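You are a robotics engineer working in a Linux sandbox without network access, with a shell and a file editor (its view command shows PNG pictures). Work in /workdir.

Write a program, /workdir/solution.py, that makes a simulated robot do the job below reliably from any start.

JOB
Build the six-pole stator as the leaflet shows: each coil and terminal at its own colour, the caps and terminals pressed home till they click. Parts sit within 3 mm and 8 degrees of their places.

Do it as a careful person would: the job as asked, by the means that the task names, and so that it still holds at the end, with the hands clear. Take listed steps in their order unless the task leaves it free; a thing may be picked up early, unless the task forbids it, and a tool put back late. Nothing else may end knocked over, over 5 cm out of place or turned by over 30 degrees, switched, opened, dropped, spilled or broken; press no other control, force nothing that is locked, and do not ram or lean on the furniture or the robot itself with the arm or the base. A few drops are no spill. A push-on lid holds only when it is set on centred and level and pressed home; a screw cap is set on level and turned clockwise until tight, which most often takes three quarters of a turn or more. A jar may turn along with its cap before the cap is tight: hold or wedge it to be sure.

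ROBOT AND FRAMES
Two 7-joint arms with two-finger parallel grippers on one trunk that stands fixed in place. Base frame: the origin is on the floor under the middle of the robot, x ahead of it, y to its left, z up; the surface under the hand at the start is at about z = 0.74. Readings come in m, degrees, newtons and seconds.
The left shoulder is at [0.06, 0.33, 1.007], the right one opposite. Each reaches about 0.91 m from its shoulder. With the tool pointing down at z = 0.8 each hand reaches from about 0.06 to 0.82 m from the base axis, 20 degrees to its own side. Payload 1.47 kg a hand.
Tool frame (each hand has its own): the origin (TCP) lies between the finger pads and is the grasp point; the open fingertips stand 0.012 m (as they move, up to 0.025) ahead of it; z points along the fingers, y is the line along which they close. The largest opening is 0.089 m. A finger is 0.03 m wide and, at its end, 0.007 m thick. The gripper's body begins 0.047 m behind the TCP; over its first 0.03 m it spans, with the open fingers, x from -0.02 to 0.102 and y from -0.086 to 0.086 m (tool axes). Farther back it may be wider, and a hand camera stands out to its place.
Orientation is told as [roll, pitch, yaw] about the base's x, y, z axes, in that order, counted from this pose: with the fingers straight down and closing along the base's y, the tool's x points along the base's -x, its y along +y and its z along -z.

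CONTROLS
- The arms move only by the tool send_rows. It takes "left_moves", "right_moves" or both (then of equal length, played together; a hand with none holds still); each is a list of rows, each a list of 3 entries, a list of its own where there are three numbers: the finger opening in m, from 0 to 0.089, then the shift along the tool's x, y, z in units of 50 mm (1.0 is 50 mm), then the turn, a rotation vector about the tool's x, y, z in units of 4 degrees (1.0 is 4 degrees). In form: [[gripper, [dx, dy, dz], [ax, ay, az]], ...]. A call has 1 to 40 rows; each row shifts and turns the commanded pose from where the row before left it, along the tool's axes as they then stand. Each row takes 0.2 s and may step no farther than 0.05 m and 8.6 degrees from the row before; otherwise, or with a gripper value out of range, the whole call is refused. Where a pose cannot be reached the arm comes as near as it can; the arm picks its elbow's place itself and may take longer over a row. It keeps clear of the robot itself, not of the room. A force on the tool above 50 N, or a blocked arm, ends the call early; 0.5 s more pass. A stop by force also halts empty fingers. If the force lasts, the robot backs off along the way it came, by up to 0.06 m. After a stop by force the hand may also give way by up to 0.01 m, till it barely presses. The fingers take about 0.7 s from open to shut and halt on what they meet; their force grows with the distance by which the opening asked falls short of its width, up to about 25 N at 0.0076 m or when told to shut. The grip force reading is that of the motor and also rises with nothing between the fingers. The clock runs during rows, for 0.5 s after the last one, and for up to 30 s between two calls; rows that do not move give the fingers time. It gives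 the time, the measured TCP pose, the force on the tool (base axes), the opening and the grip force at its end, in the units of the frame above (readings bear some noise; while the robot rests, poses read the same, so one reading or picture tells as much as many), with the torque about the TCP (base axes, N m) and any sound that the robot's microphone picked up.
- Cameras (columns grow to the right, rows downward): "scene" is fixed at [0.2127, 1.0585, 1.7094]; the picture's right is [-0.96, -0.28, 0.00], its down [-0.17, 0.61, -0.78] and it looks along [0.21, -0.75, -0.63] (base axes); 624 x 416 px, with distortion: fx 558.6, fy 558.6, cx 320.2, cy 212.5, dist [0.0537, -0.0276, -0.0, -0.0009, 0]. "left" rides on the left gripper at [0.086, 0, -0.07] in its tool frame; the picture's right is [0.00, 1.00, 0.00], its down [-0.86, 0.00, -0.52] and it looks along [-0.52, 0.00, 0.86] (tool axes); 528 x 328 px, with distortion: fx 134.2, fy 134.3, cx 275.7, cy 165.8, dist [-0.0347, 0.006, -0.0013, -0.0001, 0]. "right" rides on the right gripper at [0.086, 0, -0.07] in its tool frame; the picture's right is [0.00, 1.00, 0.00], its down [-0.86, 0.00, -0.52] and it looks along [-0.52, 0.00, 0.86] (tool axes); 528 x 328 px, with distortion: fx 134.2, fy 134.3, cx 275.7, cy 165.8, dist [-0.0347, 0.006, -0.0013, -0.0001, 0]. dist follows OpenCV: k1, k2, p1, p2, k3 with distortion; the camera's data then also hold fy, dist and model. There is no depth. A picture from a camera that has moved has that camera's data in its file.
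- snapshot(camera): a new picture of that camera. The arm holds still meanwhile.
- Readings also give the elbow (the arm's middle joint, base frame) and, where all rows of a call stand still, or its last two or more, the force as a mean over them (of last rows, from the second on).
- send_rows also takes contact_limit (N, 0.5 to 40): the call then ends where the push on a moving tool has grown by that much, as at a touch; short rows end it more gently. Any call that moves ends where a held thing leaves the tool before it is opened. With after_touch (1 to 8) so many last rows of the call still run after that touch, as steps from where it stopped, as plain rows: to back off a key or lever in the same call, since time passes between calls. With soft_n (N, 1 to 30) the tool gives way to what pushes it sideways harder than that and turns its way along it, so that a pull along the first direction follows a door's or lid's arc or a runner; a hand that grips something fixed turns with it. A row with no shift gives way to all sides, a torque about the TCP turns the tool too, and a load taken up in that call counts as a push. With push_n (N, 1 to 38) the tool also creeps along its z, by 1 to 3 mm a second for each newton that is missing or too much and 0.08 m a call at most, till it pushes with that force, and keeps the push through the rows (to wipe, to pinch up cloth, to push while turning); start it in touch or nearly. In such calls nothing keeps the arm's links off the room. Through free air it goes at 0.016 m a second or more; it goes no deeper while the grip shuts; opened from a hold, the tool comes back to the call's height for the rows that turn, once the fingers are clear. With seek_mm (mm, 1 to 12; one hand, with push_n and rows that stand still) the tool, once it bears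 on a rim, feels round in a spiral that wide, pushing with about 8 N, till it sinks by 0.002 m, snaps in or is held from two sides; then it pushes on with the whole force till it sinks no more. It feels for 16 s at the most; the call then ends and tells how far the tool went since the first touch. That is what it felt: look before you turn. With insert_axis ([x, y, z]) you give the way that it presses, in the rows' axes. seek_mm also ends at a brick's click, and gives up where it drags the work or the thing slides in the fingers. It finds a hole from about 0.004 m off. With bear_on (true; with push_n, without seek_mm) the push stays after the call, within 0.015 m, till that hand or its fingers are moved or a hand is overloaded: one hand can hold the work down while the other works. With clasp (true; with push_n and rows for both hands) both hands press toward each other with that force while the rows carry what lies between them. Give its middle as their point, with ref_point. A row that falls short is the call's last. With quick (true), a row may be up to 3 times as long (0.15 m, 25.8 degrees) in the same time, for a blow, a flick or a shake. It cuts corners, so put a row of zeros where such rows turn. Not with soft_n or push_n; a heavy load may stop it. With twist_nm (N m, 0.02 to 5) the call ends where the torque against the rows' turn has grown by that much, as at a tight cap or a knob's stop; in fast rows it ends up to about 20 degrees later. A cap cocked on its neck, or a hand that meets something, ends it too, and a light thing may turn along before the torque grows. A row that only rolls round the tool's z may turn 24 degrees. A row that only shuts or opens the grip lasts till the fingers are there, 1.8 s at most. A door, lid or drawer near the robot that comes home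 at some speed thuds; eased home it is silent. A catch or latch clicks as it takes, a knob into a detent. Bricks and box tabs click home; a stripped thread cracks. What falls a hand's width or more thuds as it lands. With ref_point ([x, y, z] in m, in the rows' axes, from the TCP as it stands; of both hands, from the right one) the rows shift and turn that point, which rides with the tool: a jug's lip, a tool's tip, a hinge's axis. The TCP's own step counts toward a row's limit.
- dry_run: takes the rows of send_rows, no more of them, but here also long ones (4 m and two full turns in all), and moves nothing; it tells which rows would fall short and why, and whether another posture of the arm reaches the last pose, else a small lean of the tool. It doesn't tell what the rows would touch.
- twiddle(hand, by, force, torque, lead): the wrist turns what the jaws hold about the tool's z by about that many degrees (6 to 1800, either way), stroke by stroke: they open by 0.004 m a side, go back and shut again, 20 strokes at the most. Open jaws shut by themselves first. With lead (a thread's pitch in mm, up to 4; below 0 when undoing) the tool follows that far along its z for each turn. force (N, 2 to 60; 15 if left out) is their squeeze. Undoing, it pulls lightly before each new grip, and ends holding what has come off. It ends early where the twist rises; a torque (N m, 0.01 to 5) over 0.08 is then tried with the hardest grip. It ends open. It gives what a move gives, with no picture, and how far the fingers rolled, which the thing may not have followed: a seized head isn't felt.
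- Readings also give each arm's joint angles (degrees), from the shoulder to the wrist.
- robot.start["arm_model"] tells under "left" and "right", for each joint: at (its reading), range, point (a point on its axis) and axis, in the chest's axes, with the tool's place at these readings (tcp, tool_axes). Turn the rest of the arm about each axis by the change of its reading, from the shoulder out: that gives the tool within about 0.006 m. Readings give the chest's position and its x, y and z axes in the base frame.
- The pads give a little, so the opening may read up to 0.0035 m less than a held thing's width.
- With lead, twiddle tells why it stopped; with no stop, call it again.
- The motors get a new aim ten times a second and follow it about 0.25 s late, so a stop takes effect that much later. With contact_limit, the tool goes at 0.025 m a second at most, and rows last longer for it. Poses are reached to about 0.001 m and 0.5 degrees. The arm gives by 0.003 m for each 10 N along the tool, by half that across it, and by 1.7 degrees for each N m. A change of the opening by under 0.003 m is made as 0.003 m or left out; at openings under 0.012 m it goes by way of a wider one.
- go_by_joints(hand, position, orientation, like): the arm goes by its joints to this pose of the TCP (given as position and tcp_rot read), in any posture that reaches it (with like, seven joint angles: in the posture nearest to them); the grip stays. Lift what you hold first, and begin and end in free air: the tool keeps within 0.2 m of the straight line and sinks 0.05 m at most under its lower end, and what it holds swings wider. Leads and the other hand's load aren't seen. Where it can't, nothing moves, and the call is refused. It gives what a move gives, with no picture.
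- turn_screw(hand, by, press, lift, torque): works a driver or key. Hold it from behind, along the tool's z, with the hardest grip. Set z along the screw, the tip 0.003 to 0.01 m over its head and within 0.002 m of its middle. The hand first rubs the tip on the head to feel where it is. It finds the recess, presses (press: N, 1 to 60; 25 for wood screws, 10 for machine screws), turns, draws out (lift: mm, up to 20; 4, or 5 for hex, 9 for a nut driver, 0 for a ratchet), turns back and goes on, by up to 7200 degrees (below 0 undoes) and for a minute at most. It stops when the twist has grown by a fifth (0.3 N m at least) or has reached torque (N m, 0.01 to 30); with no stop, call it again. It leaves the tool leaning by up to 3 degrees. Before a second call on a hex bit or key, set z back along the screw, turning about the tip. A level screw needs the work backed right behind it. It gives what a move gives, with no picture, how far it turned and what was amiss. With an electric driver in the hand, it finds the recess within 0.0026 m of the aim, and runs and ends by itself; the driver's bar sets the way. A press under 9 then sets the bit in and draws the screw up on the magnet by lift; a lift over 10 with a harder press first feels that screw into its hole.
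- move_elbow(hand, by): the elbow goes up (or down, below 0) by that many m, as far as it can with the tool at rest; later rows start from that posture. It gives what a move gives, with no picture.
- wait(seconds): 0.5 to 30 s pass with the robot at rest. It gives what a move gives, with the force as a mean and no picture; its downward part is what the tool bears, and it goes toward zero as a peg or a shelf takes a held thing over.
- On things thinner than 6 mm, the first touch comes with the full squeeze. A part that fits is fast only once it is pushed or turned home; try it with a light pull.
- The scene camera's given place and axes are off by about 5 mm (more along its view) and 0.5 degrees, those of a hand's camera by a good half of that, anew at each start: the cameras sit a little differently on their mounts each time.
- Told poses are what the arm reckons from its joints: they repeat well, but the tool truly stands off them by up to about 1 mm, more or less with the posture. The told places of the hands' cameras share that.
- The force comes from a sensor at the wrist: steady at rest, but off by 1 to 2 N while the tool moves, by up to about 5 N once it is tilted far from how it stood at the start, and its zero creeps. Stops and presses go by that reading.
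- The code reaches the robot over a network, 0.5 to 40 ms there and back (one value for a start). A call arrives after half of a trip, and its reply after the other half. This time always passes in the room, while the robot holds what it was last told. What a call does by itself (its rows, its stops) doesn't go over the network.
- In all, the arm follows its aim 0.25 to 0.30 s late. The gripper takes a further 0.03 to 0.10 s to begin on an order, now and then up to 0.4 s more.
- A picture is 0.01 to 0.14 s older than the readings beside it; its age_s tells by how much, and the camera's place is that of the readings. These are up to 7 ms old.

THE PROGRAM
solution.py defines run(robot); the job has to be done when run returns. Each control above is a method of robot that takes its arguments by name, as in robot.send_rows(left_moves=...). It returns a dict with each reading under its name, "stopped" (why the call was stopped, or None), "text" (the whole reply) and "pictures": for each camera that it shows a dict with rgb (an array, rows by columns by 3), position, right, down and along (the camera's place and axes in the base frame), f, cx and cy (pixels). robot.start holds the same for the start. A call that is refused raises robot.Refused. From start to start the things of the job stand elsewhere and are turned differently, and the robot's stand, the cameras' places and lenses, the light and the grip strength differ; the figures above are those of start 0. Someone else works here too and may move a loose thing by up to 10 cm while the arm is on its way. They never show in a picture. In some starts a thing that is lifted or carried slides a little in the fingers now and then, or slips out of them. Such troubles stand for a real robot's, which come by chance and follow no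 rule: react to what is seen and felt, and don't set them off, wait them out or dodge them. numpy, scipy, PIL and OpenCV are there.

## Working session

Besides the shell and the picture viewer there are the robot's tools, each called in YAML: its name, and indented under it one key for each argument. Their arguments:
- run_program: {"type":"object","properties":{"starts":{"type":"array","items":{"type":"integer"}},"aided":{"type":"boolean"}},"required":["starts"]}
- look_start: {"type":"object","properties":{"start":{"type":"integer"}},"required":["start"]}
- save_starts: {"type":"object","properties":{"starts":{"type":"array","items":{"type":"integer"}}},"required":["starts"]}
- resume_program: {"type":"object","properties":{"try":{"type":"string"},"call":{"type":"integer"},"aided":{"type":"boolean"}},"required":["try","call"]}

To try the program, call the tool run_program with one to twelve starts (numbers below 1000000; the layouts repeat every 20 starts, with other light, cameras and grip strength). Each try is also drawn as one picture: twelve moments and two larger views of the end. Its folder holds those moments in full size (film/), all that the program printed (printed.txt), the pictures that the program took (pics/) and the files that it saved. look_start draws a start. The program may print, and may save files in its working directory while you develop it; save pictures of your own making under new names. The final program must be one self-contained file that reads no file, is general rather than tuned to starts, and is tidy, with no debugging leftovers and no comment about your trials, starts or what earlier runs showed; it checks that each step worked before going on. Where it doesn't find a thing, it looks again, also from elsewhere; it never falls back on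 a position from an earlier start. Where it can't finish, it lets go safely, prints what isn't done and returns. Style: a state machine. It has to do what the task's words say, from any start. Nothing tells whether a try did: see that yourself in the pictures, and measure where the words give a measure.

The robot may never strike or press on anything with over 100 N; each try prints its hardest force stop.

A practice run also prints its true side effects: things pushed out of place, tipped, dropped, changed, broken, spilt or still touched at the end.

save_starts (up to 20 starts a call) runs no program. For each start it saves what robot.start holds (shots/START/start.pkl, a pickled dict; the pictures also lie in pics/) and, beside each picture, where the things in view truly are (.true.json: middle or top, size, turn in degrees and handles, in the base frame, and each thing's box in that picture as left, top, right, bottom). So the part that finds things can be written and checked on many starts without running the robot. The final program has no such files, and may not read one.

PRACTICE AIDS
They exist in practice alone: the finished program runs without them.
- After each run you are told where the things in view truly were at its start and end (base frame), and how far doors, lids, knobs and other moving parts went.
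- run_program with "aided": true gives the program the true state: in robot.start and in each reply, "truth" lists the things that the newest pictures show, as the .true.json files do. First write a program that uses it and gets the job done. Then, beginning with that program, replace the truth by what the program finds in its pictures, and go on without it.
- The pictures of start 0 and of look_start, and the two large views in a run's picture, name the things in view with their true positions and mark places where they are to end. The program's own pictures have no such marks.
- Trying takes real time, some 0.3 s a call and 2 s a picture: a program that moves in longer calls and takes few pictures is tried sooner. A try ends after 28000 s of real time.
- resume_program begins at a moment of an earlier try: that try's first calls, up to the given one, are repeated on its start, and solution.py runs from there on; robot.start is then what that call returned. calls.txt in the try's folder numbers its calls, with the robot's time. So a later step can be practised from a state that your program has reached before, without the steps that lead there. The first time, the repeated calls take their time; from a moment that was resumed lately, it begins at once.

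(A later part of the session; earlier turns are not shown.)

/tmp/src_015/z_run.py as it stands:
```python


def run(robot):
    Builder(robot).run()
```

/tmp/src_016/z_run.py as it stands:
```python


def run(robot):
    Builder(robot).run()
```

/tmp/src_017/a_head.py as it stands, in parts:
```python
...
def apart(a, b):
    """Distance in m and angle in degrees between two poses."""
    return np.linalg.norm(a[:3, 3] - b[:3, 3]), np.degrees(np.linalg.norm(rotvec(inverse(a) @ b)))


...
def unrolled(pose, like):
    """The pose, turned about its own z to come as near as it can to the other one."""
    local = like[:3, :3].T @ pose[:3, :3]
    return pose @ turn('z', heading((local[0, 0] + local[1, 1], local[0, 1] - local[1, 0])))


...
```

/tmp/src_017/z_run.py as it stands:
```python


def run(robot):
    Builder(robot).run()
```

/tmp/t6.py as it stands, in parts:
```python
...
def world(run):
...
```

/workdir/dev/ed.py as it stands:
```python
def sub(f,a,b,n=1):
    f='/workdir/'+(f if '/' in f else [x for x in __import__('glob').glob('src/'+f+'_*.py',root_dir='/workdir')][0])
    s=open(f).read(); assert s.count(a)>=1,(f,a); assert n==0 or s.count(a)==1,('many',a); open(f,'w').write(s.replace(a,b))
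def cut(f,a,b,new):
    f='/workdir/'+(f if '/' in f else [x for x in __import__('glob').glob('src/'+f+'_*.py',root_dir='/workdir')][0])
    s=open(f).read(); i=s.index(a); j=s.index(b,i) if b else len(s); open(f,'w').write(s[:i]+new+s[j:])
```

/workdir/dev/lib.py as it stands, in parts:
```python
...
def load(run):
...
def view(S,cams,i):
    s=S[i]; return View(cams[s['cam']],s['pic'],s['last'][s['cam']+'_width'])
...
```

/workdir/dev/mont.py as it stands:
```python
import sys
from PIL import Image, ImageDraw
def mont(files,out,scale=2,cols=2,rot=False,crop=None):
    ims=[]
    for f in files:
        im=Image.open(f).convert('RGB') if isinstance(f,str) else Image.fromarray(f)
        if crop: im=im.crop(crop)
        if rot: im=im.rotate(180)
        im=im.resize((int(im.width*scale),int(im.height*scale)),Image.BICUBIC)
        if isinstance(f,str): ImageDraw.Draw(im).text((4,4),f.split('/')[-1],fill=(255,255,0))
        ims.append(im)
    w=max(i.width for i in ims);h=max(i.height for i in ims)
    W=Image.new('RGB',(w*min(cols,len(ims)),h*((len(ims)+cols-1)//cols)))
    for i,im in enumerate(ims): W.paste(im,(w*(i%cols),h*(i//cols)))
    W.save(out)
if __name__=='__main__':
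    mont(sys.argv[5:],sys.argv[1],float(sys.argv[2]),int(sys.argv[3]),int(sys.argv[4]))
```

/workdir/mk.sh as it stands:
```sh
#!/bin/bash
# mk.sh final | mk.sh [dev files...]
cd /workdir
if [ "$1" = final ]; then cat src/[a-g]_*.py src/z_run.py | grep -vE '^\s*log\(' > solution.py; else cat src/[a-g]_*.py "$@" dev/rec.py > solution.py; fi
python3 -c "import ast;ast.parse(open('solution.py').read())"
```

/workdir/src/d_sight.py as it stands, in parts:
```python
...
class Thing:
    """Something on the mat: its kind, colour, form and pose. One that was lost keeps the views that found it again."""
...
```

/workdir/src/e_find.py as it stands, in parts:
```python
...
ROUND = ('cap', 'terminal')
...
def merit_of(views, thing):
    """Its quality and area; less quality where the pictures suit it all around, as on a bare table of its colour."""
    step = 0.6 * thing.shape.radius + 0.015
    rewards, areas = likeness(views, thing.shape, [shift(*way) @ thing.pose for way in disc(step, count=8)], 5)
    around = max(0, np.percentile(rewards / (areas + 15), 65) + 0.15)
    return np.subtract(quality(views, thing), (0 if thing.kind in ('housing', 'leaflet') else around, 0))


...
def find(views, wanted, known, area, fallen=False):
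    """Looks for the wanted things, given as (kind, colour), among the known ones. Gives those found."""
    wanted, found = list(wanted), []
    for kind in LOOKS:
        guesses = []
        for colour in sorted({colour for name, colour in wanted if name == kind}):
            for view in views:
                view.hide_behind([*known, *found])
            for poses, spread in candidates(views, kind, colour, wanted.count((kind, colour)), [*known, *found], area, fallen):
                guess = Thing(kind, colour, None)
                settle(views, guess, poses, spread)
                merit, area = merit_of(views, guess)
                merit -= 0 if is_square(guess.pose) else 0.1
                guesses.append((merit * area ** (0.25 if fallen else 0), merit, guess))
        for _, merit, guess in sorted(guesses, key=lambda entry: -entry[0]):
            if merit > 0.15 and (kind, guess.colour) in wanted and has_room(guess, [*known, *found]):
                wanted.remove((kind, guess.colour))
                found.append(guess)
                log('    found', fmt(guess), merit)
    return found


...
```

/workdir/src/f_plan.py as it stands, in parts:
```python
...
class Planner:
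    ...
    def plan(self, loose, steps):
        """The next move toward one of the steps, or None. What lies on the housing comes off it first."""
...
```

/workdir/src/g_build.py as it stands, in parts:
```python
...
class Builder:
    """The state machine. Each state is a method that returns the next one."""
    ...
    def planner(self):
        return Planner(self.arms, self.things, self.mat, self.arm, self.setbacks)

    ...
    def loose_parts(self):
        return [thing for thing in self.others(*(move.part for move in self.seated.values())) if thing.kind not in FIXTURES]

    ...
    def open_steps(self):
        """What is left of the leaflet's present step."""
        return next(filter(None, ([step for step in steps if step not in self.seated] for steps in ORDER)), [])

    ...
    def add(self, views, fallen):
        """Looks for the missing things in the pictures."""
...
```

run_program:
  starts: [120,121,122,123,124,125,126,127,128,129,130,131]
  aided: true

```text
start 120: the program ran to its end; ended at 27 s after 10 calls; force stops 0; side effects: none; picture: runs/018_start120/film.png
truly, at the start (base frame, m): yellow-topped pole coil middle [0.427, -0.053, 0.774], turned 85.0 degrees; green-topped pole coil middle [0.719, 0.137, 0.774], turned -173.0 degrees; red-topped pole coil middle [0.403, 0.274, 0.774], turned 95.0 degrees; yellow-topped pole coil middle [0.701, 0.015, 0.774], turned -52.0 degrees; green-topped pole coil middle [0.504, 0.197, 0.774], turned 56.0 degrees; red-topped pole coil middle [0.588, 0.221, 0.774], turned 140.0 degrees; cream pole wedge middle [0.538, 0.092, 0.774], turned -48.0 degrees; cream pole wedge middle [0.46, 0.144, 0.774], turned -84.0 degrees; cream pole wedge middle [0.574, 0.357,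 0.774], turned 156.0 degrees; cream pole wedge middle [0.711, 0.348, 0.774], turned -133.0 degrees; cream pole wedge middle [0.689, 0.457, 0.774], turned 60.0 degrees; cream pole wedge middle [0.593, 0.291, 0.774], turned -4.0 degrees; black connection ring middle [0.645, -0.268, 0.747], turned 73.0 degrees; white push cap middle [0.636, -0.468, 0.747], turned -4.0 degrees; white push cap middle [0.568, -0.482, 0.747], turned -177.0 degrees; white push cap middle [0.73, -0.458, 0.747], turned -121.0 degrees
truly, at the end (base frame, m): yellow-topped pole coil middle [0.427, -0.053, 0.774], turned 85.0 degrees; green-topped pole coil middle [0.719, 0.137, 0.774], turned -173.0 degrees; red-topped pole coil middle [0.403, 0.274, 0.774], turned 95.0 degrees; yellow-topped pole coil middle [0.701, 0.015, 0.774], turned -52.0 degrees; green-topped pole coil middle [0.504, 0.197, 0.774], turned 56.0 degrees; red-topped pole coil middle [0.588, 0.221, 0.774], turned 140.0 degrees; cream pole wedge middle [0.538, 0.092, 0.774], turned -48.0 degrees; cream pole wedge middle [0.46, 0.144, 0.774], turned -84.0 degrees; cream pole wedge middle [0.574, 0.357, 0.774], turned 156.0 degrees; cream pole wedge middle [0.711, 0.348, 0.774], turned -133.0 degrees; cream pole wedge middle [0.689, 0.457, 0.774], turned 60.0 degrees; cream pole wedge middle [0.593, 0.291, 0.774], turned -4.0 degrees; black connection ring middle [0.645, -0.268, 0.747], turned 73.0 degrees; white push cap middle [0.636, -0.468, 0.747], turned -4.0 degrees; white push cap middle [0.568, -0.482, 0.747], turned -177.0 degrees; white push cap middle [0.73, -0.458, 0.747], turned -121.0 degrees
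 [place[2]], area, known)[:6 + 3 * count]:
                ~~~~~~~~^^^^^^^^^^^^^^^^^^^^^^^^^^^^^^^^^^^^^^^^^^^^^^^^^^^^^^^^
  File "solution.py", line 792, in spots_of
    grid, votes = votes_for(views, colour, heights, area)
                  ~~~~~~~~~^^^^^^^^^^^^^^^^^^^^^^^^^^^^^^
  File "solution.py", line 771, in votes_for
    grid = np.stack(np.meshgrid(*(np.arange(low, high, 4 * MM) for low, high in zip(*area)), heights), -1)
                                                                                ~~~^^^^^^^
TypeError: zip() argument after * must be an iterable, not numpy.float64

start 121: the program ran to its end; ended at 21 s after 7 calls; force stops 0; side effects: none; picture: runs/018_start121/film.png
truly, at the start (base frame, m): yellow-topped pole coil middle [0.292, 0.081, 0.774], turned 46.0 degrees; green-topped pole coil middle [0.371, 0.246, 0.774], turned 108.0 degrees; red-topped pole coil middle [0.299, 0.354, 0.774], turned -151.0 degrees; yellow-topped pole coil middle [0.438, 0.111, 0.774], turned -124.0 degrees; green-topped pole coil middle [0.339, 0.16, 0.774], turned 13.0 degrees; red-topped pole coil middle [0.439, 0.353, 0.774], turned 53.0 degrees; cream pole wedge middle [0.48, 0.204, 0.774], turned 137.0 degrees; cream pole wedge middle [0.289, -0.079, 0.774], turned -19.0 degrees; cream pole wedge middle [0.342, 0.025, 0.774], turned 80.0 degrees; cream pole wedge middle [0.643, 0.364, 0.774], turned 112.0 degrees; cream pole wedge middle [0.494, 0.154, 0.774], turned 27.0 degrees; cream pole wedge middle [0.622, 0.088, 0.774], turned -127.0 degrees; black connection ring middle [0.506, -0.232, 0.747], turned -100.0 degrees; white push cap middle [0.444, -0.391, 0.747], turned 79.0 degrees; white push cap middle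 [0.391, -0.388, 0.747], turned 162.0 degrees; white push cap middle [0.522, -0.358, 0.747], turned -175.0 degrees
truly, at the end (base frame, m): yellow-topped pole coil middle [0.292, 0.081, 0.774], turned 46.0 degrees; green-topped pole coil middle [0.371, 0.246, 0.774], turned 108.0 degrees; red-topped pole coil middle [0.299, 0.354, 0.774], turned -151.0 degrees; yellow-topped pole coil middle [0.438, 0.111, 0.774], turned -124.0 degrees; green-topped pole coil middle [0.339, 0.16, 0.774], turned 13.0 degrees; red-topped pole coil middle [0.439, 0.353, 0.774], turned 53.0 degrees; cream pole wedge middle [0.48, 0.204, 0.774], turned 137.0 degrees; cream pole wedge middle [0.289, -0.079, 0.774], turned -19.0 degrees; cream pole wedge middle [0.342, 0.025, 0.774], turned 80.0 degrees; cream pole wedge middle [0.643, 0.364, 0.774], turned 112.0 degrees; cream pole wedge middle [0.494, 0.154, 0.774], turned 27.0 degrees; cream pole wedge middle [0.622, 0.088, 0.774], turned -127.0 degrees; black connection ring middle [0.506, -0.232, 0.747], turned -100.0 degrees; white push cap middle [0.444, -0.391, 0.747], turned 79.0 degrees; white push cap middle [0.391, -0.388, 0.747], turned 162.0 degrees; white push cap middle [0.522, -0.358, 0.747], turned -175.0 degrees
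 [place[2]], area, known)[:6 + 3 * count]:
                ~~~~~~~~^^^^^^^^^^^^^^^^^^^^^^^^^^^^^^^^^^^^^^^^^^^^^^^^^^^^^^^^
  File "solution.py", line 792, in spots_of
    grid, votes = votes_for(views, colour, heights, area)
                  ~~~~~~~~~^^^^^^^^^^^^^^^^^^^^^^^^^^^^^^
  File "solution.py", line 771, in votes_for
    grid = np.stack(np.meshgrid(*(np.arange(low, high, 4 * MM) for low, high in zip(*area)), heights), -1)
                                                                                ~~~^^^^^^^
TypeError: zip() argument after * must be an iterable, not numpy.float64

start 122: the program ran to its end; ended at 20 s after 6 calls; force stops 0; side effects: none; picture: runs/018_start122/film.png
truly, at the start (base frame, m): yellow-topped pole coil middle [0.319, 0.053, 0.774], turned -13.0 degrees; green-topped pole coil middle [0.387, 0.12, 0.774], turned 178.0 degrees; red-topped pole coil middle [0.369, 0.4, 0.774], turned 4.0 degrees; yellow-topped pole coil middle [0.426, 0.192, 0.774], turned 157.0 degrees; green-topped pole coil middle [0.342, 0.203, 0.774], turned 88.0 degrees; red-topped pole coil middle [0.429, 0.296, 0.774], turned -97.0 degrees; cream pole wedge middle [0.325, -0.007, 0.774], turned 133.0 degrees; cream pole wedge middle [0.573, 0.188, 0.774], turned -88.0 degrees; cream pole wedge middle [0.608, -0.195, 0.774], turned -54.0 degrees; cream pole wedge middle [0.31, 0.308, 0.774], turned -40.0 degrees; cream pole wedge middle [0.556, 0.125, 0.774], turned 143.0 degrees; cream pole wedge middle [0.494, 0.236, 0.774], turned 76.0 degrees; black connection ring middle [0.482, -0.223, 0.747], turned -75.0 degrees; white push cap middle [0.428, -0.349, 0.747], turned -171.0 degrees; white push cap middle [0.573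, -0.371, 0.747], turned -73.0 degrees; white push cap middle [0.632, -0.251, 0.747], turned 171.0 degrees
truly, at the end (base frame, m): yellow-topped pole coil middle [0.319, 0.053, 0.774], turned -13.0 degrees; green-topped pole coil middle [0.387, 0.12, 0.774], turned 178.0 degrees; red-topped pole coil middle [0.369, 0.4, 0.774], turned 4.0 degrees; yellow-topped pole coil middle [0.426, 0.192, 0.774], turned 157.0 degrees; green-topped pole coil middle [0.342, 0.203, 0.774], turned 88.0 degrees; red-topped pole coil middle [0.429, 0.296, 0.774], turned -97.0 degrees; cream pole wedge middle [0.325, -0.007, 0.774], turned 133.0 degrees; cream pole wedge middle [0.573, 0.188, 0.774], turned -88.0 degrees; cream pole wedge middle [0.608, -0.195, 0.774], turned -54.0 degrees; cream pole wedge middle [0.31, 0.308, 0.774], turned -40.0 degrees; cream pole wedge middle [0.556, 0.125, 0.774], turned 143.0 degrees; cream pole wedge middle [0.494, 0.236, 0.774], turned 76.0 degrees; black connection ring middle [0.482, -0.223, 0.747], turned -75.0 degrees; white push cap middle [0.428, -0.349, 0.747], turned -171.0 degrees; white push cap middle [0.573, -0.371, 0.747], turned -73.0 degrees; white push cap middle [0.632, -0.251, 0.747], turned 171.0 degrees
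 [place[2]], area, known)[:6 + 3 * count]:
                ~~~~~~~~^^^^^^^^^^^^^^^^^^^^^^^^^^^^^^^^^^^^^^^^^^^^^^^^^^^^^^^^
  File "solution.py", line 792, in spots_of
    grid, votes = votes_for(views, colour, heights, area)
                  ~~~~~~~~~^^^^^^^^^^^^^^^^^^^^^^^^^^^^^^
  File "solution.py", line 771, in votes_for
    grid = np.stack(np.meshgrid(*(np.arange(low, high, 4 * MM) for low, high in zip(*area)), heights), -1)
                                                                                ~~~^^^^^^^
TypeError: zip() argument after * must be an iterable, not numpy.float64

start 123: the program ran to its end; ended at 22 s after 8 calls; force stops 0; side effects: none; picture: runs/018_start123/film.png
truly, at the start (base frame, m): yellow-topped pole coil middle [0.322, 0.113, 0.774], turned 103.0 degrees; green-topped pole coil middle [0.511, 0.16, 0.774], turned 164.0 degrees; red-topped pole coil middle [0.347, 0.355, 0.774], turned -40.0 degrees; yellow-topped pole coil middle [0.516, 0.089, 0.774], turned 85.0 degrees; green-topped pole coil middle [0.447, 0.139, 0.774], turned 158.0 degrees; red-topped pole coil middle [0.348, 0.27, 0.774], turned -46.0 degrees; cream pole wedge middle [0.312, 0.014, 0.774], turned -45.0 degrees; cream pole wedge middle [0.572, 0.257, 0.774], turned -10.0 degrees; cream pole wedge middle [0.627, -0.081, 0.774], turned 10.0 degrees; cream pole wedge middle [0.703, 0.381, 0.774], turned 145.0 degrees; cream pole wedge middle [0.52, 0.273, 0.774], turned -98.0 degrees; cream pole wedge middle [0.503, 0.389, 0.774], turned -9.0 degrees; black connection ring middle [0.542, -0.229, 0.747], turned 159.0 degrees; white push cap middle [0.52, -0.364, 0.747], turned 72.0 degrees; white push cap middle [0.414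, -0.48, 0.747], turned 6.0 degrees; white push cap middle [0.589, -0.386, 0.747], turned 14.0 degrees
truly, at the end (base frame, m): yellow-topped pole coil middle [0.322, 0.113, 0.774], turned 103.0 degrees; green-topped pole coil middle [0.511, 0.16, 0.774], turned 164.0 degrees; red-topped pole coil middle [0.347, 0.355, 0.774], turned -40.0 degrees; yellow-topped pole coil middle [0.516, 0.089, 0.774], turned 85.0 degrees; green-topped pole coil middle [0.447, 0.139, 0.774], turned 158.0 degrees; red-topped pole coil middle [0.348, 0.27, 0.774], turned -46.0 degrees; cream pole wedge middle [0.312, 0.014, 0.774], turned -45.0 degrees; cream pole wedge middle [0.572, 0.257, 0.774], turned -10.0 degrees; cream pole wedge middle [0.627, -0.081, 0.774], turned 10.0 degrees; cream pole wedge middle [0.703, 0.381, 0.774], turned 145.0 degrees; cream pole wedge middle [0.52, 0.273, 0.774], turned -98.0 degrees; cream pole wedge middle [0.503, 0.389, 0.774], turned -9.0 degrees; black connection ring middle [0.542, -0.229, 0.747], turned 159.0 degrees; white push cap middle [0.52, -0.364, 0.747], turned 72.0 degrees; white push cap middle [0.414, -0.48, 0.747], turned 6.0 degrees; white push cap middle [0.589, -0.386, 0.747], turned 14.0 degrees
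 [place[2]], area, known)[:6 + 3 * count]:
                ~~~~~~~~^^^^^^^^^^^^^^^^^^^^^^^^^^^^^^^^^^^^^^^^^^^^^^^^^^^^^^^^
  File "solution.py", line 792, in spots_of
    grid, votes = votes_for(views, colour, heights, area)
                  ~~~~~~~~~^^^^^^^^^^^^^^^^^^^^^^^^^^^^^^
  File "solution.py", line 771, in votes_for
    grid = np.stack(np.meshgrid(*(np.arange(low, high, 4 * MM) for low, high in zip(*area)), heights), -1)
                                                                                ~~~^^^^^^^
TypeError: zip() argument after * must be an iterable, not numpy.float64

start 124: the program ran to its end; ended at 31 s after 10 calls; force stops 0; side effects: none; picture: runs/018_start124/film.png
truly, at the start (base frame, m): yellow-topped pole coil middle [0.388, 0.215, 0.774], turned -32.0 degrees; green-topped pole coil middle [0.515, 0.175, 0.774], turned -125.0 degrees; red-topped pole coil middle [0.351, 0.375, 0.774], turned -68.0 degrees; yellow-topped pole coil middle [0.386, 0.112, 0.774], turned -86.0 degrees; green-topped pole coil middle [0.348, 0.28, 0.774], turned -68.0 degrees; red-topped pole coil middle [0.513, 0.277, 0.774], turned 25.0 degrees; cream pole wedge middle [0.617, 0.315, 0.774], turned -141.0 degrees; cream pole wedge middle [0.605, 0.401, 0.774], turned 28.0 degrees; cream pole wedge middle [0.522, 0.364, 0.774], turned -14.0 degrees; cream pole wedge middle [0.588, 0.231, 0.774], turned 50.0 degrees; cream pole wedge middle [0.755, 0.327, 0.774], turned -52.0 degrees; cream pole wedge middle [0.454, 0.208, 0.774], turned -143.0 degrees; black connection ring middle [0.561, -0.19, 0.747], turned -81.0 degrees; white push cap middle [0.448, -0.305, 0.747], turned 135.0 degrees; white push cap middle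 [0.501, -0.348, 0.747], turned 10.0 degrees; white push cap middle [0.562, -0.309, 0.747], turned 110.0 degrees
truly, at the end (base frame, m): yellow-topped pole coil middle [0.388, 0.215, 0.774], turned -32.0 degrees; green-topped pole coil middle [0.515, 0.175, 0.774], turned -125.0 degrees; red-topped pole coil middle [0.351, 0.375, 0.774], turned -68.0 degrees; yellow-topped pole coil middle [0.386, 0.112, 0.774], turned -86.0 degrees; green-topped pole coil middle [0.348, 0.28, 0.774], turned -68.0 degrees; red-topped pole coil middle [0.513, 0.277, 0.774], turned 25.0 degrees; cream pole wedge middle [0.617, 0.315, 0.774], turned -141.0 degrees; cream pole wedge middle [0.605, 0.401, 0.774], turned 28.0 degrees; cream pole wedge middle [0.522, 0.364, 0.774], turned -14.0 degrees; cream pole wedge middle [0.588, 0.231, 0.774], turned 50.0 degrees; cream pole wedge middle [0.755, 0.327, 0.774], turned -52.0 degrees; cream pole wedge middle [0.454, 0.208, 0.774], turned -143.0 degrees; black connection ring middle [0.561, -0.19, 0.747], turned -81.0 degrees; white push cap middle [0.448, -0.305, 0.747], turned 135.0 degrees; white push cap middle [0.501, -0.348, 0.747], turned 10.0 degrees; white push cap middle [0.562, -0.309, 0.747], turned 110.0 degrees
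 [place[2]], area, known)[:6 + 3 * count]:
                ~~~~~~~~^^^^^^^^^^^^^^^^^^^^^^^^^^^^^^^^^^^^^^^^^^^^^^^^^^^^^^^^
  File "solution.py", line 792, in spots_of
    grid, votes = votes_for(views, colour, heights, area)
                  ~~~~~~~~~^^^^^^^^^^^^^^^^^^^^^^^^^^^^^^
  File "solution.py", line 771, in votes_for
    grid = np.stack(np.meshgrid(*(np.arange(low, high, 4 * MM) for low, high in zip(*area)), heights), -1)
                                                                                ~~~^^^^^^^
TypeError: zip() argument after * must be an iterable, not numpy.float64

start 125: the program ran to its end; ended at 23 s after 9 calls; force stops 0; side effects: none; picture: runs/018_start125/film.png
truly, at the start (base frame, m): yellow-topped pole coil middle [0.375, 0.177, 0.774], turned 175.0 degrees; green-topped pole coil middle [0.438, 0.263, 0.774], turned -2.0 degrees; red-topped pole coil middle [0.49, 0.321, 0.774], turned -177.0 degrees; yellow-topped pole coil middle [0.341, 0.099, 0.774], turned 0.0 degrees; green-topped pole coil middle [0.293, 0.292, 0.774], turned 7.0 degrees; red-topped pole coil middle [0.555, 0.328, 0.774], turned 147.0 degrees; cream pole wedge middle [0.583, 0.043, 0.774], turned -30.0 degrees; cream pole wedge middle [0.534, 0.157, 0.774], turned -164.0 degrees; cream pole wedge middle [0.289, -0.006, 0.774], turned -27.0 degrees; cream pole wedge middle [0.306, 0.444, 0.774], turned -65.0 degrees; cream pole wedge middle [0.372, 0.242, 0.774], turned -85.0 degrees; cream pole wedge middle [0.596, 0.125, 0.774], turned -67.0 degrees; black connection ring middle [0.52, -0.213, 0.747], turned -85.0 degrees; white push cap middle [0.408, -0.127, 0.747], turned -33.0 degrees; white push cap middle [0.395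, -0.327, 0.747], turned -106.0 degrees; yellow phase terminal middle [0.289, -0.171, 0.747], turned 78.0 degrees
truly, at the end (base frame, m): yellow-topped pole coil middle [0.375, 0.177, 0.774], turned 175.0 degrees; green-topped pole coil middle [0.438, 0.263, 0.774], turned -2.0 degrees; red-topped pole coil middle [0.49, 0.321, 0.774], turned -177.0 degrees; yellow-topped pole coil middle [0.341, 0.099, 0.774], turned 0.0 degrees; green-topped pole coil middle [0.293, 0.292, 0.774], turned 7.0 degrees; red-topped pole coil middle [0.555, 0.328, 0.774], turned 147.0 degrees; cream pole wedge middle [0.583, 0.043, 0.774], turned -30.0 degrees; cream pole wedge middle [0.534, 0.157, 0.774], turned -164.0 degrees; cream pole wedge middle [0.289, -0.006, 0.774], turned -27.0 degrees; cream pole wedge middle [0.306, 0.444, 0.774], turned -65.0 degrees; cream pole wedge middle [0.372, 0.242, 0.774], turned -85.0 degrees; cream pole wedge middle [0.596, 0.125, 0.774], turned -67.0 degrees; black connection ring middle [0.52, -0.213, 0.747], turned -85.0 degrees; white push cap middle [0.408, -0.127, 0.747], turned -33.0 degrees; white push cap middle [0.395, -0.327, 0.747], turned -106.0 degrees; white push cap middle [0.735, -0.181, 0.747], turned 149.0 degrees
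 [place[2]], area, known)[:6 + 3 * count]:
                ~~~~~~~~^^^^^^^^^^^^^^^^^^^^^^^^^^^^^^^^^^^^^^^^^^^^^^^^^^^^^^^^
  File "solution.py", line 792, in spots_of
    grid, votes = votes_for(views, colour, heights, area)
                  ~~~~~~~~~^^^^^^^^^^^^^^^^^^^^^^^^^^^^^^
  File "solution.py", line 771, in votes_for
    grid = np.stack(np.meshgrid(*(np.arange(low, high, 4 * MM) for low, high in zip(*area)), heights), -1)
                                                                                ~~~^^^^^^^
TypeError: zip() argument after * must be an iterable, not numpy.float64

start 126: the program ran to its end; ended at 20 s after 6 calls; force stops 0; side effects: none; picture: runs/018_start126/film.png
truly, at the start (base frame, m): yellow-topped pole coil middle [0.36, 0.012, 0.774], turned -40.0 degrees; green-topped pole coil middle [0.475, 0.226, 0.774], turned -166.0 degrees; red-topped pole coil middle [0.399, 0.178, 0.774], turned -46.0 degrees; yellow-topped pole coil middle [0.547, 0.085, 0.774], turned 7.0 degrees; green-topped pole coil middle [0.341, 0.114, 0.774], turned 3.0 degrees; red-topped pole coil middle [0.586, 0.305, 0.774], turned -62.0 degrees; cream pole wedge middle [0.718, 0.198, 0.774], turned -158.0 degrees; cream pole wedge middle [0.481, 0.152, 0.774], turned 142.0 degrees; cream pole wedge middle [0.581, 0.03, 0.774], turned 71.0 degrees; cream pole wedge middle [0.639, 0.152, 0.774], turned -131.0 degrees; cream pole wedge middle [0.656, 0.254, 0.774], turned 99.0 degrees; cream pole wedge middle [0.359, 0.245, 0.774], turned 128.0 degrees; black connection ring middle [0.55, -0.29, 0.747], turned 9.0 degrees; white push cap middle [0.435, -0.434, 0.747], turned 27.0 degrees; white push cap middle [0.561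, -0.483, 0.747], turned 5.0 degrees; white push cap middle [0.541, -0.407, 0.747], turned -77.0 degrees
truly, at the end (base frame, m): yellow-topped pole coil middle [0.36, 0.012, 0.774], turned -40.0 degrees; green-topped pole coil middle [0.475, 0.226, 0.774], turned -166.0 degrees; red-topped pole coil middle [0.399, 0.178, 0.774], turned -46.0 degrees; yellow-topped pole coil middle [0.547, 0.085, 0.774], turned 7.0 degrees; green-topped pole coil middle [0.341, 0.114, 0.774], turned 3.0 degrees; red-topped pole coil middle [0.586, 0.305, 0.774], turned -62.0 degrees; cream pole wedge middle [0.718, 0.198, 0.774], turned -158.0 degrees; cream pole wedge middle [0.481, 0.152, 0.774], turned 142.0 degrees; cream pole wedge middle [0.581, 0.03, 0.774], turned 71.0 degrees; cream pole wedge middle [0.639, 0.152, 0.774], turned -131.0 degrees; cream pole wedge middle [0.656, 0.254, 0.774], turned 99.0 degrees; cream pole wedge middle [0.359, 0.245, 0.774], turned 128.0 degrees; black connection ring middle [0.55, -0.29, 0.747], turned 9.0 degrees; white push cap middle [0.435, -0.434, 0.747], turned 27.0 degrees; white push cap middle [0.561, -0.483, 0.747], turned 5.0 degrees; white push cap middle [0.541, -0.407, 0.747], turned -77.0 degrees
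 [place[2]], area, known)[:6 + 3 * count]:
                ~~~~~~~~^^^^^^^^^^^^^^^^^^^^^^^^^^^^^^^^^^^^^^^^^^^^^^^^^^^^^^^^
  File "solution.py", line 792, in spots_of
    grid, votes = votes_for(views, colour, heights, area)
                  ~~~~~~~~~^^^^^^^^^^^^^^^^^^^^^^^^^^^^^^
  File "solution.py", line 771, in votes_for
    grid = np.stack(np.meshgrid(*(np.arange(low, high, 4 * MM) for low, high in zip(*area)), heights), -1)
                                                                                ~~~^^^^^^^
TypeError: zip() argument after * must be an iterable, not numpy.float64

start 127: the program ran to its end; ended at 22 s after 8 calls; force stops 0; side effects: none; picture: runs/018_start127/film.png
truly, at the start (base frame, m): yellow-topped pole coil middle [0.249, 0.122, 0.774], turned 80.0 degrees; green-topped pole coil middle [0.473, 0.205, 0.774], turned -150.0 degrees; red-topped pole coil middle [0.422, 0.343, 0.774], turned 53.0 degrees; yellow-topped pole coil middle [0.419, 0.114, 0.774], turned -108.0 degrees; green-topped pole coil middle [0.282, 0.221, 0.774], turned 52.0 degrees; red-topped pole coil middle [0.537, 0.253, 0.774], turned 161.0 degrees; cream pole wedge middle [0.357, 0.141, 0.774], turned 55.0 degrees; cream pole wedge middle [0.259, -0.063, 0.774], turned -97.0 degrees; cream pole wedge middle [0.347, 0.332, 0.774], turned 138.0 degrees; cream pole wedge middle [0.27, 0.015, 0.774], turned -147.0 degrees; cream pole wedge middle [0.456, 0.416, 0.774], turned -161.0 degrees; cream pole wedge middle [0.275, 0.311, 0.774], turned -125.0 degrees; black connection ring middle [0.427, -0.276, 0.747], turned -86.0 degrees; white push cap middle [0.532, -0.279, 0.747], turned -63.0 degrees; white push cap middle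 [0.515, -0.427, 0.747], turned 77.0 degrees; white push cap middle [0.568, -0.258, 0.747], turned -33.0 degrees
truly, at the end (base frame, m): yellow-topped pole coil middle [0.249, 0.122, 0.774], turned 80.0 degrees; green-topped pole coil middle [0.473, 0.205, 0.774], turned -150.0 degrees; red-topped pole coil middle [0.422, 0.343, 0.774], turned 53.0 degrees; yellow-topped pole coil middle [0.419, 0.114, 0.774], turned -108.0 degrees; green-topped pole coil middle [0.282, 0.221, 0.774], turned 52.0 degrees; red-topped pole coil middle [0.537, 0.253, 0.774], turned 161.0 degrees; cream pole wedge middle [0.357, 0.141, 0.774], turned 55.0 degrees; cream pole wedge middle [0.259, -0.063, 0.774], turned -97.0 degrees; cream pole wedge middle [0.347, 0.332, 0.774], turned 138.0 degrees; cream pole wedge middle [0.27, 0.015, 0.774], turned -147.0 degrees; cream pole wedge middle [0.456, 0.416, 0.774], turned -161.0 degrees; cream pole wedge middle [0.275, 0.311, 0.774], turned -125.0 degrees; black connection ring middle [0.427, -0.276, 0.747], turned -86.0 degrees; white push cap middle [0.532, -0.279, 0.747], turned -63.0 degrees; white push cap middle [0.515, -0.427, 0.747], turned 77.0 degrees; white push cap middle [0.568, -0.258, 0.747], turned -33.0 degrees
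 [place[2]], area, known)[:6 + 3 * count]:
                ~~~~~~~~^^^^^^^^^^^^^^^^^^^^^^^^^^^^^^^^^^^^^^^^^^^^^^^^^^^^^^^^
  File "solution.py", line 792, in spots_of
    grid, votes = votes_for(views, colour, heights, area)
                  ~~~~~~~~~^^^^^^^^^^^^^^^^^^^^^^^^^^^^^^
  File "solution.py", line 771, in votes_for
    grid = np.stack(np.meshgrid(*(np.arange(low, high, 4 * MM) for low, high in zip(*area)), heights), -1)
                                                                                ~~~^^^^^^^
TypeError: zip() argument after * must be an iterable, not numpy.float64

start 128: the program ran to its end; ended at 22 s after 8 calls; force stops 0; side effects: none; picture: runs/018_start128/film.png
truly, at the start (base frame, m): yellow-topped pole coil middle [0.385, 0.15, 0.774], turned 172.0 degrees; green-topped pole coil middle [0.526, 0.171, 0.774], turned -24.0 degrees; red-topped pole coil middle [0.287, 0.321, 0.774], turned -125.0 degrees; yellow-topped pole coil middle [0.302, 0.028, 0.774], turned 180.0 degrees; green-topped pole coil middle [0.297, 0.092, 0.774], turned -79.0 degrees; red-topped pole coil middle [0.379, 0.214, 0.774], turned 99.0 degrees; cream pole wedge middle [0.468, 0.131, 0.774], turned 74.0 degrees; cream pole wedge middle [0.566, 0.072, 0.774], turned -22.0 degrees; cream pole wedge middle [0.52, 0.333, 0.774], turned -70.0 degrees; cream pole wedge middle [0.368, 0.284, 0.774], turned -117.0 degrees; cream pole wedge middle [0.544, -0.126, 0.774], turned 131.0 degrees; cream pole wedge middle [0.255, 0.391, 0.774], turned 175.0 degrees; black connection ring middle [0.44, -0.266, 0.747], turned -180.0 degrees; white push cap middle [0.25, -0.339, 0.747], turned -97.0 degrees; white push cap middle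 [0.512, -0.379, 0.747], turned 58.0 degrees; white push cap middle [0.568, -0.351, 0.747], turned 0.0 degrees
truly, at the end (base frame, m): yellow-topped pole coil middle [0.385, 0.15, 0.774], turned 172.0 degrees; green-topped pole coil middle [0.526, 0.171, 0.774], turned -24.0 degrees; red-topped pole coil middle [0.287, 0.321, 0.774], turned -125.0 degrees; yellow-topped pole coil middle [0.302, 0.028, 0.774], turned 180.0 degrees; green-topped pole coil middle [0.297, 0.092, 0.774], turned -79.0 degrees; red-topped pole coil middle [0.379, 0.214, 0.774], turned 99.0 degrees; cream pole wedge middle [0.468, 0.131, 0.774], turned 74.0 degrees; cream pole wedge middle [0.566, 0.072, 0.774], turned -22.0 degrees; cream pole wedge middle [0.52, 0.333, 0.774], turned -70.0 degrees; cream pole wedge middle [0.368, 0.284, 0.774], turned -117.0 degrees; cream pole wedge middle [0.544, -0.126, 0.774], turned 131.0 degrees; cream pole wedge middle [0.255, 0.391, 0.774], turned 175.0 degrees; black connection ring middle [0.44, -0.266, 0.747], turned -180.0 degrees; white push cap middle [0.25, -0.339, 0.747], turned -97.0 degrees; white push cap middle [0.512, -0.379, 0.747], turned 58.0 degrees; white push cap middle [0.568, -0.351, 0.747], turned 0.0 degrees
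 [place[2]], area, known)[:6 + 3 * count]:
                ~~~~~~~~^^^^^^^^^^^^^^^^^^^^^^^^^^^^^^^^^^^^^^^^^^^^^^^^^^^^^^^^
  File "solution.py", line 792, in spots_of
    grid, votes = votes_for(views, colour, heights, area)
                  ~~~~~~~~~^^^^^^^^^^^^^^^^^^^^^^^^^^^^^^
  File "solution.py", line 771, in votes_for
    grid = np.stack(np.meshgrid(*(np.arange(low, high, 4 * MM) for low, high in zip(*area)), heights), -1)
                                                                                ~~~^^^^^^^
TypeError: zip() argument after * must be an iterable, not numpy.float64

start 129: the program ran to its end; ended at 23 s after 9 calls; force stops 0; side effects: none; picture: runs/018_start129/film.png
truly, at the start (base frame, m): yellow-topped pole coil middle [0.246, 0.137, 0.774], turned 135.0 degrees; green-topped pole coil middle [0.369, 0.235, 0.774], turned 54.0 degrees; red-topped pole coil middle [0.339, 0.375, 0.774], turned 174.0 degrees; yellow-topped pole coil middle [0.388, 0.164, 0.774], turned 51.0 degrees; green-topped pole coil middle [0.31, 0.311, 0.774], turned -119.0 degrees; red-topped pole coil middle [0.489, 0.236, 0.774], turned -3.0 degrees; cream pole wedge middle [0.617, -0.076, 0.774], turned -178.0 degrees; cream pole wedge middle [0.301, 0.124, 0.774], turned -96.0 degrees; cream pole wedge middle [0.282, -0.012, 0.774], turned -95.0 degrees; cream pole wedge middle [0.501, 0.172, 0.774], turned -112.0 degrees; cream pole wedge middle [0.256, 0.427, 0.774], turned 131.0 degrees; cream pole wedge middle [0.48, 0.481, 0.774], turned 81.0 degrees; black connection ring middle [0.481, -0.182, 0.747], turned -90.0 degrees; white push cap middle [0.294, -0.333, 0.747], turned -77.0 degrees; white push cap middle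 [0.319, -0.3, 0.747], turned 12.0 degrees; white push cap middle [0.478, -0.34, 0.747], turned 34.0 degrees
truly, at the end (base frame, m): yellow-topped pole coil middle [0.246, 0.137, 0.774], turned 135.0 degrees; green-topped pole coil middle [0.369, 0.235, 0.774], turned 54.0 degrees; red-topped pole coil middle [0.339, 0.375, 0.774], turned 174.0 degrees; yellow-topped pole coil middle [0.388, 0.164, 0.774], turned 51.0 degrees; green-topped pole coil middle [0.31, 0.311, 0.774], turned -119.0 degrees; red-topped pole coil middle [0.489, 0.236, 0.774], turned -3.0 degrees; cream pole wedge middle [0.617, -0.076, 0.774], turned -178.0 degrees; cream pole wedge middle [0.301, 0.124, 0.774], turned -96.0 degrees; cream pole wedge middle [0.282, -0.012, 0.774], turned -95.0 degrees; cream pole wedge middle [0.501, 0.172, 0.774], turned -112.0 degrees; cream pole wedge middle [0.256, 0.427, 0.774], turned 131.0 degrees; cream pole wedge middle [0.48, 0.481, 0.774], turned 81.0 degrees; black connection ring middle [0.481, -0.182, 0.747], turned -90.0 degrees; white push cap middle [0.294, -0.333, 0.747], turned -77.0 degrees; white push cap middle [0.319, -0.3, 0.747], turned 12.0 degrees; white push cap middle [0.478, -0.34, 0.747], turned 34.0 degrees
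 [place[2]], area, known)[:6 + 3 * count]:
                ~~~~~~~~^^^^^^^^^^^^^^^^^^^^^^^^^^^^^^^^^^^^^^^^^^^^^^^^^^^^^^^^
  File "solution.py", line 792, in spots_of
    grid, votes = votes_for(views, colour, heights, area)
                  ~~~~~~~~~^^^^^^^^^^^^^^^^^^^^^^^^^^^^^^
  File "solution.py", line 771, in votes_for
    grid = np.stack(np.meshgrid(*(np.arange(low, high, 4 * MM) for low, high in zip(*area)), heights), -1)
                                                                                ~~~^^^^^^^
TypeError: zip() argument after * must be an iterable, not numpy.float64

start 130: the program ran to its end; ended at 22 s after 8 calls; force stops 0; side effects: none; picture: runs/018_start130/film.png
truly, at the start (base frame, m): yellow-topped pole coil middle [0.392, 0.135, 0.774], turned -104.0 degrees; green-topped pole coil middle [0.63, 0.323, 0.774], turned 138.0 degrees; red-topped pole coil middle [0.423, 0.387, 0.774], turned 131.0 degrees; yellow-topped pole coil middle [0.567, 0.211, 0.774], turned 41.0 degrees; green-topped pole coil middle [0.402, 0.214, 0.774], turned -58.0 degrees; red-topped pole coil middle [0.403, 0.313, 0.774], turned 39.0 degrees; cream pole wedge middle [0.633, 0.145, 0.774], turned -152.0 degrees; cream pole wedge middle [0.511, 0.299, 0.774], turned 108.0 degrees; cream pole wedge middle [0.704, 0.032, 0.774], turned -39.0 degrees; cream pole wedge middle [0.686, 0.166, 0.774], turned -156.0 degrees; cream pole wedge middle [0.569, 0.348, 0.774], turned -177.0 degrees; cream pole wedge middle [0.57, 0.301, 0.774], turned -22.0 degrees; black connection ring middle [0.523, -0.102, 0.747], turned -2.0 degrees; white push cap middle [0.488, -0.229, 0.747], turned 78.0 degrees; white push cap middle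 [0.638, -0.214, 0.747], turned -51.0 degrees; white push cap middle [0.619, -0.279, 0.747], turned -161.0 degrees
truly, at the end (base frame, m): yellow-topped pole coil middle [0.392, 0.135, 0.774], turned -104.0 degrees; green-topped pole coil middle [0.63, 0.323, 0.774], turned 138.0 degrees; red-topped pole coil middle [0.423, 0.387, 0.774], turned 131.0 degrees; yellow-topped pole coil middle [0.567, 0.211, 0.774], turned 41.0 degrees; green-topped pole coil middle [0.402, 0.214, 0.774], turned -58.0 degrees; red-topped pole coil middle [0.403, 0.313, 0.774], turned 39.0 degrees; cream pole wedge middle [0.633, 0.145, 0.774], turned -152.0 degrees; cream pole wedge middle [0.511, 0.299, 0.774], turned 108.0 degrees; cream pole wedge middle [0.704, 0.032, 0.774], turned -39.0 degrees; cream pole wedge middle [0.686, 0.166, 0.774], turned -156.0 degrees; cream pole wedge middle [0.569, 0.348, 0.774], turned -177.0 degrees; cream pole wedge middle [0.57, 0.301, 0.774], turned -22.0 degrees; black connection ring middle [0.523, -0.102, 0.747], turned -2.0 degrees; white push cap middle [0.488, -0.229, 0.747], turned 78.0 degrees; white push cap middle [0.638, -0.214, 0.747], turned -51.0 degrees; white push cap middle [0.619, -0.279, 0.747], turned -161.0 degrees
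 [place[2]], area, known)[:6 + 3 * count]:
                ~~~~~~~~^^^^^^^^^^^^^^^^^^^^^^^^^^^^^^^^^^^^^^^^^^^^^^^^^^^^^^^^
  File "solution.py", line 792, in spots_of
    grid, votes = votes_for(views, colour, heights, area)
                  ~~~~~~~~~^^^^^^^^^^^^^^^^^^^^^^^^^^^^^^
  File "solution.py", line 771, in votes_for
    grid = np.stack(np.meshgrid(*(np.arange(low, high, 4 * MM) for low, high in zip(*area)), heights), -1)
                                                                                ~~~^^^^^^^
TypeError: zip() argument after * must be an iterable, not numpy.float64

start 131: the program ran to its end; ended at 22 s after 8 calls; force stops 0; side effects: none; picture: runs/018_start131/film.png
truly, at the start (base frame, m): yellow-topped pole coil middle [0.4, 0.141, 0.774], turned -26.0 degrees; green-topped pole coil middle [0.541, 0.322, 0.774], turned -124.0 degrees; red-topped pole coil middle [0.465, 0.413, 0.774], turned 133.0 degrees; yellow-topped pole coil middle [0.724, 0.225, 0.774], turned 31.0 degrees; green-topped pole coil middle [0.571, 0.228, 0.774], turned 153.0 degrees; red-topped pole coil middle [0.62, 0.429, 0.774], turned -44.0 degrees; cream pole wedge middle [0.843, 0.428, 0.774], turned 78.0 degrees; cream pole wedge middle [0.744, 0.127, 0.774], turned 173.0 degrees; cream pole wedge middle [0.715, 0.285, 0.774], turned 124.0 degrees; cream pole wedge middle [0.632, 0.205, 0.774], turned 148.0 degrees; cream pole wedge middle [0.464, 0.287, 0.774], turned -73.0 degrees; cream pole wedge middle [0.689, 0.541, 0.774], turned -34.0 degrees; black connection ring middle [0.586, -0.13, 0.747], turned -111.0 degrees; white push cap middle [0.465, -0.257, 0.747], turned 64.0 degrees; white push cap middle [0.609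, -0.3, 0.747], turned 40.0 degrees; white push cap middle [0.712, -0.355, 0.747], turned 44.0 degrees
truly, at the end (base frame, m): yellow-topped pole coil middle [0.4, 0.141, 0.774], turned -26.0 degrees; green-topped pole coil middle [0.541, 0.322, 0.774], turned -124.0 degrees; red-topped pole coil middle [0.465, 0.413, 0.774], turned 133.0 degrees; green-topped pole coil middle [0.571, 0.228, 0.774], turned 153.0 degrees; red-topped pole coil middle [0.62, 0.429, 0.774], turned -44.0 degrees; cream pole wedge middle [0.843, 0.428, 0.774], turned 78.0 degrees; cream pole wedge middle [0.744, 0.127, 0.774], turned 173.0 degrees; cream pole wedge middle [0.715, 0.285, 0.774], turned 124.0 degrees; cream pole wedge middle [0.632, 0.205, 0.774], turned 148.0 degrees; cream pole wedge middle [0.464, 0.287, 0.774], turned -73.0 degrees; cream pole wedge middle [0.689, 0.541, 0.774], turned -34.0 degrees; black connection ring middle [0.586, -0.13, 0.747], turned -111.0 degrees; white push cap middle [0.465, -0.257, 0.747], turned 64.0 degrees; white push cap middle [0.609, -0.3, 0.747], turned 40.0 degrees; white push cap middle [0.712, -0.355, 0.747], turned 44.0 degrees; yellow phase terminal middle [0.419, -0.136, 0.747], turned -68.0 degrees
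 [place[2]], area, known)[:6 + 3 * count]:
                ~~~~~~~~^^^^^^^^^^^^^^^^^^^^^^^^^^^^^^^^^^^^^^^^^^^^^^^^^^^^^^^^
  File "solution.py", line 792, in spots_of
    grid, votes = votes_for(views, colour, heights, area)
                  ~~~~~~~~~^^^^^^^^^^^^^^^^^^^^^^^^^^^^^^
  File "solution.py", line 771, in votes_for
    grid = np.stack(np.meshgrid(*(np.arange(low, high, 4 * MM) for low, high in zip(*area)), heights), -1)
                                                                                ~~~^^^^^^^
TypeError: zip() argument after * must be an iterable, not numpy.float64
```

```bash
cd /workdir; rm -rf runs/018_*/pics; python3 - <<'EOF'
exec(open('/workdir/dev/ed.py').read())
sub('e',"merit, area = merit_of(views, guess)","merit, pixels = merit_of(views, guess)")
sub('e',"merit * area ** (0.25","merit * pixels ** (0.25")
EOF
cat > dev/surv.py <<'EOF'
"""surv.py RUN...: replays the survey's last stage and compares with the recorded world"""
exec(open('/workdir/dev/lib.py').read())
for run in sys.argv[1:]:
    S,cams=load(run); st=pickle.load(open(f'/workdir/runs/{run}/start.pkl','rb')); w=pickle.load(open(f'/workdir/runs/{run}/world.pkl','rb'))
    b=Builder(type('R',(),dict(start=st))); b.mat=w['mat']; W=[Thing(*t) for t in w['things']]; b.things=[t for t in W if t.kind=='housing']
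    for h in cams: cams[h].error=w['errors'][h]
    views=[view(S,cams,i) for i,s in enumerate(S) if s['tag']=='survey']; t0=time.time(); b.add(views,False); bad=[]
    for t in W:
        d=[(np.linalg.norm(t.centre-o.centre),apart(unrolled(o.pose,t.pose) if t.kind in ROUND else o.pose,t.pose)[1]) for o in b.things if (o.kind,o.colour)==(t.kind,t.colour)]
        if not d or min(d)[0]>0.002 or min(d)[1]>5: bad.append((str(t),d and (round(min(d)[0]*1e3,1),round(min(d)[1]))))
    print(run,len(W),len(b.things),bad,f'{time.time()-t0:.0f}s',flush=True)
    b.arm=b.arms[1]; b.planner.plan(b.loose_parts(),b.open_steps())
EOF
(timeout 570 python3 dev/surv.py 017_start100 017_start102 016_start64 016_start67 016_start68 > /tmp/s_a1.txt 2>&1 &) ; timeout 570 python3 dev/surv.py 017_start105 017_start109 016_start70 016_start71 016_start79 > /tmp/s_b1.txt 2>&1; sleep 15; cat /tmp/s_a1.txt /tmp/s_b1.txt | cut -c1-250
```

```text
017_start100 22 22 [('leaflet', (np.float64(3.2), 2)), ('block', (np.float64(0.0), 180))] 41s
017_start102 22 22 [('leaflet', (np.float64(3.8), 1))] 41s
016_start64 22 22 [('leaflet', (np.float64(6.7), 3)), ('block', (np.float64(0.0), 180))] 85s
016_start67 22 22 [('leaflet', (np.float64(2.7), 0)), ('block', (np.float64(0.0), 180))] 73s
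016_start68 22 22 [('ring', (np.float64(2.4), 2))] 48s
017_start105 22 22 [('leaflet', (np.float64(5.0), 1))] 43s
017_start109 22 22 [('block', (np.float64(0.0), 180))] 40s
016_start70 22 22 [] 85s
016_start71 22 22 [('block', (np.float64(0.1), 180)), ('red coil', (np.float64(3.9), 177))] 73s
016_start79 22 22 [] 48s
```

```bash
cd /workdir; ./mk.sh; df -h /workdir | tail -1
```

```text
/dev/vda        252G  4.0G   78G   5% /
```

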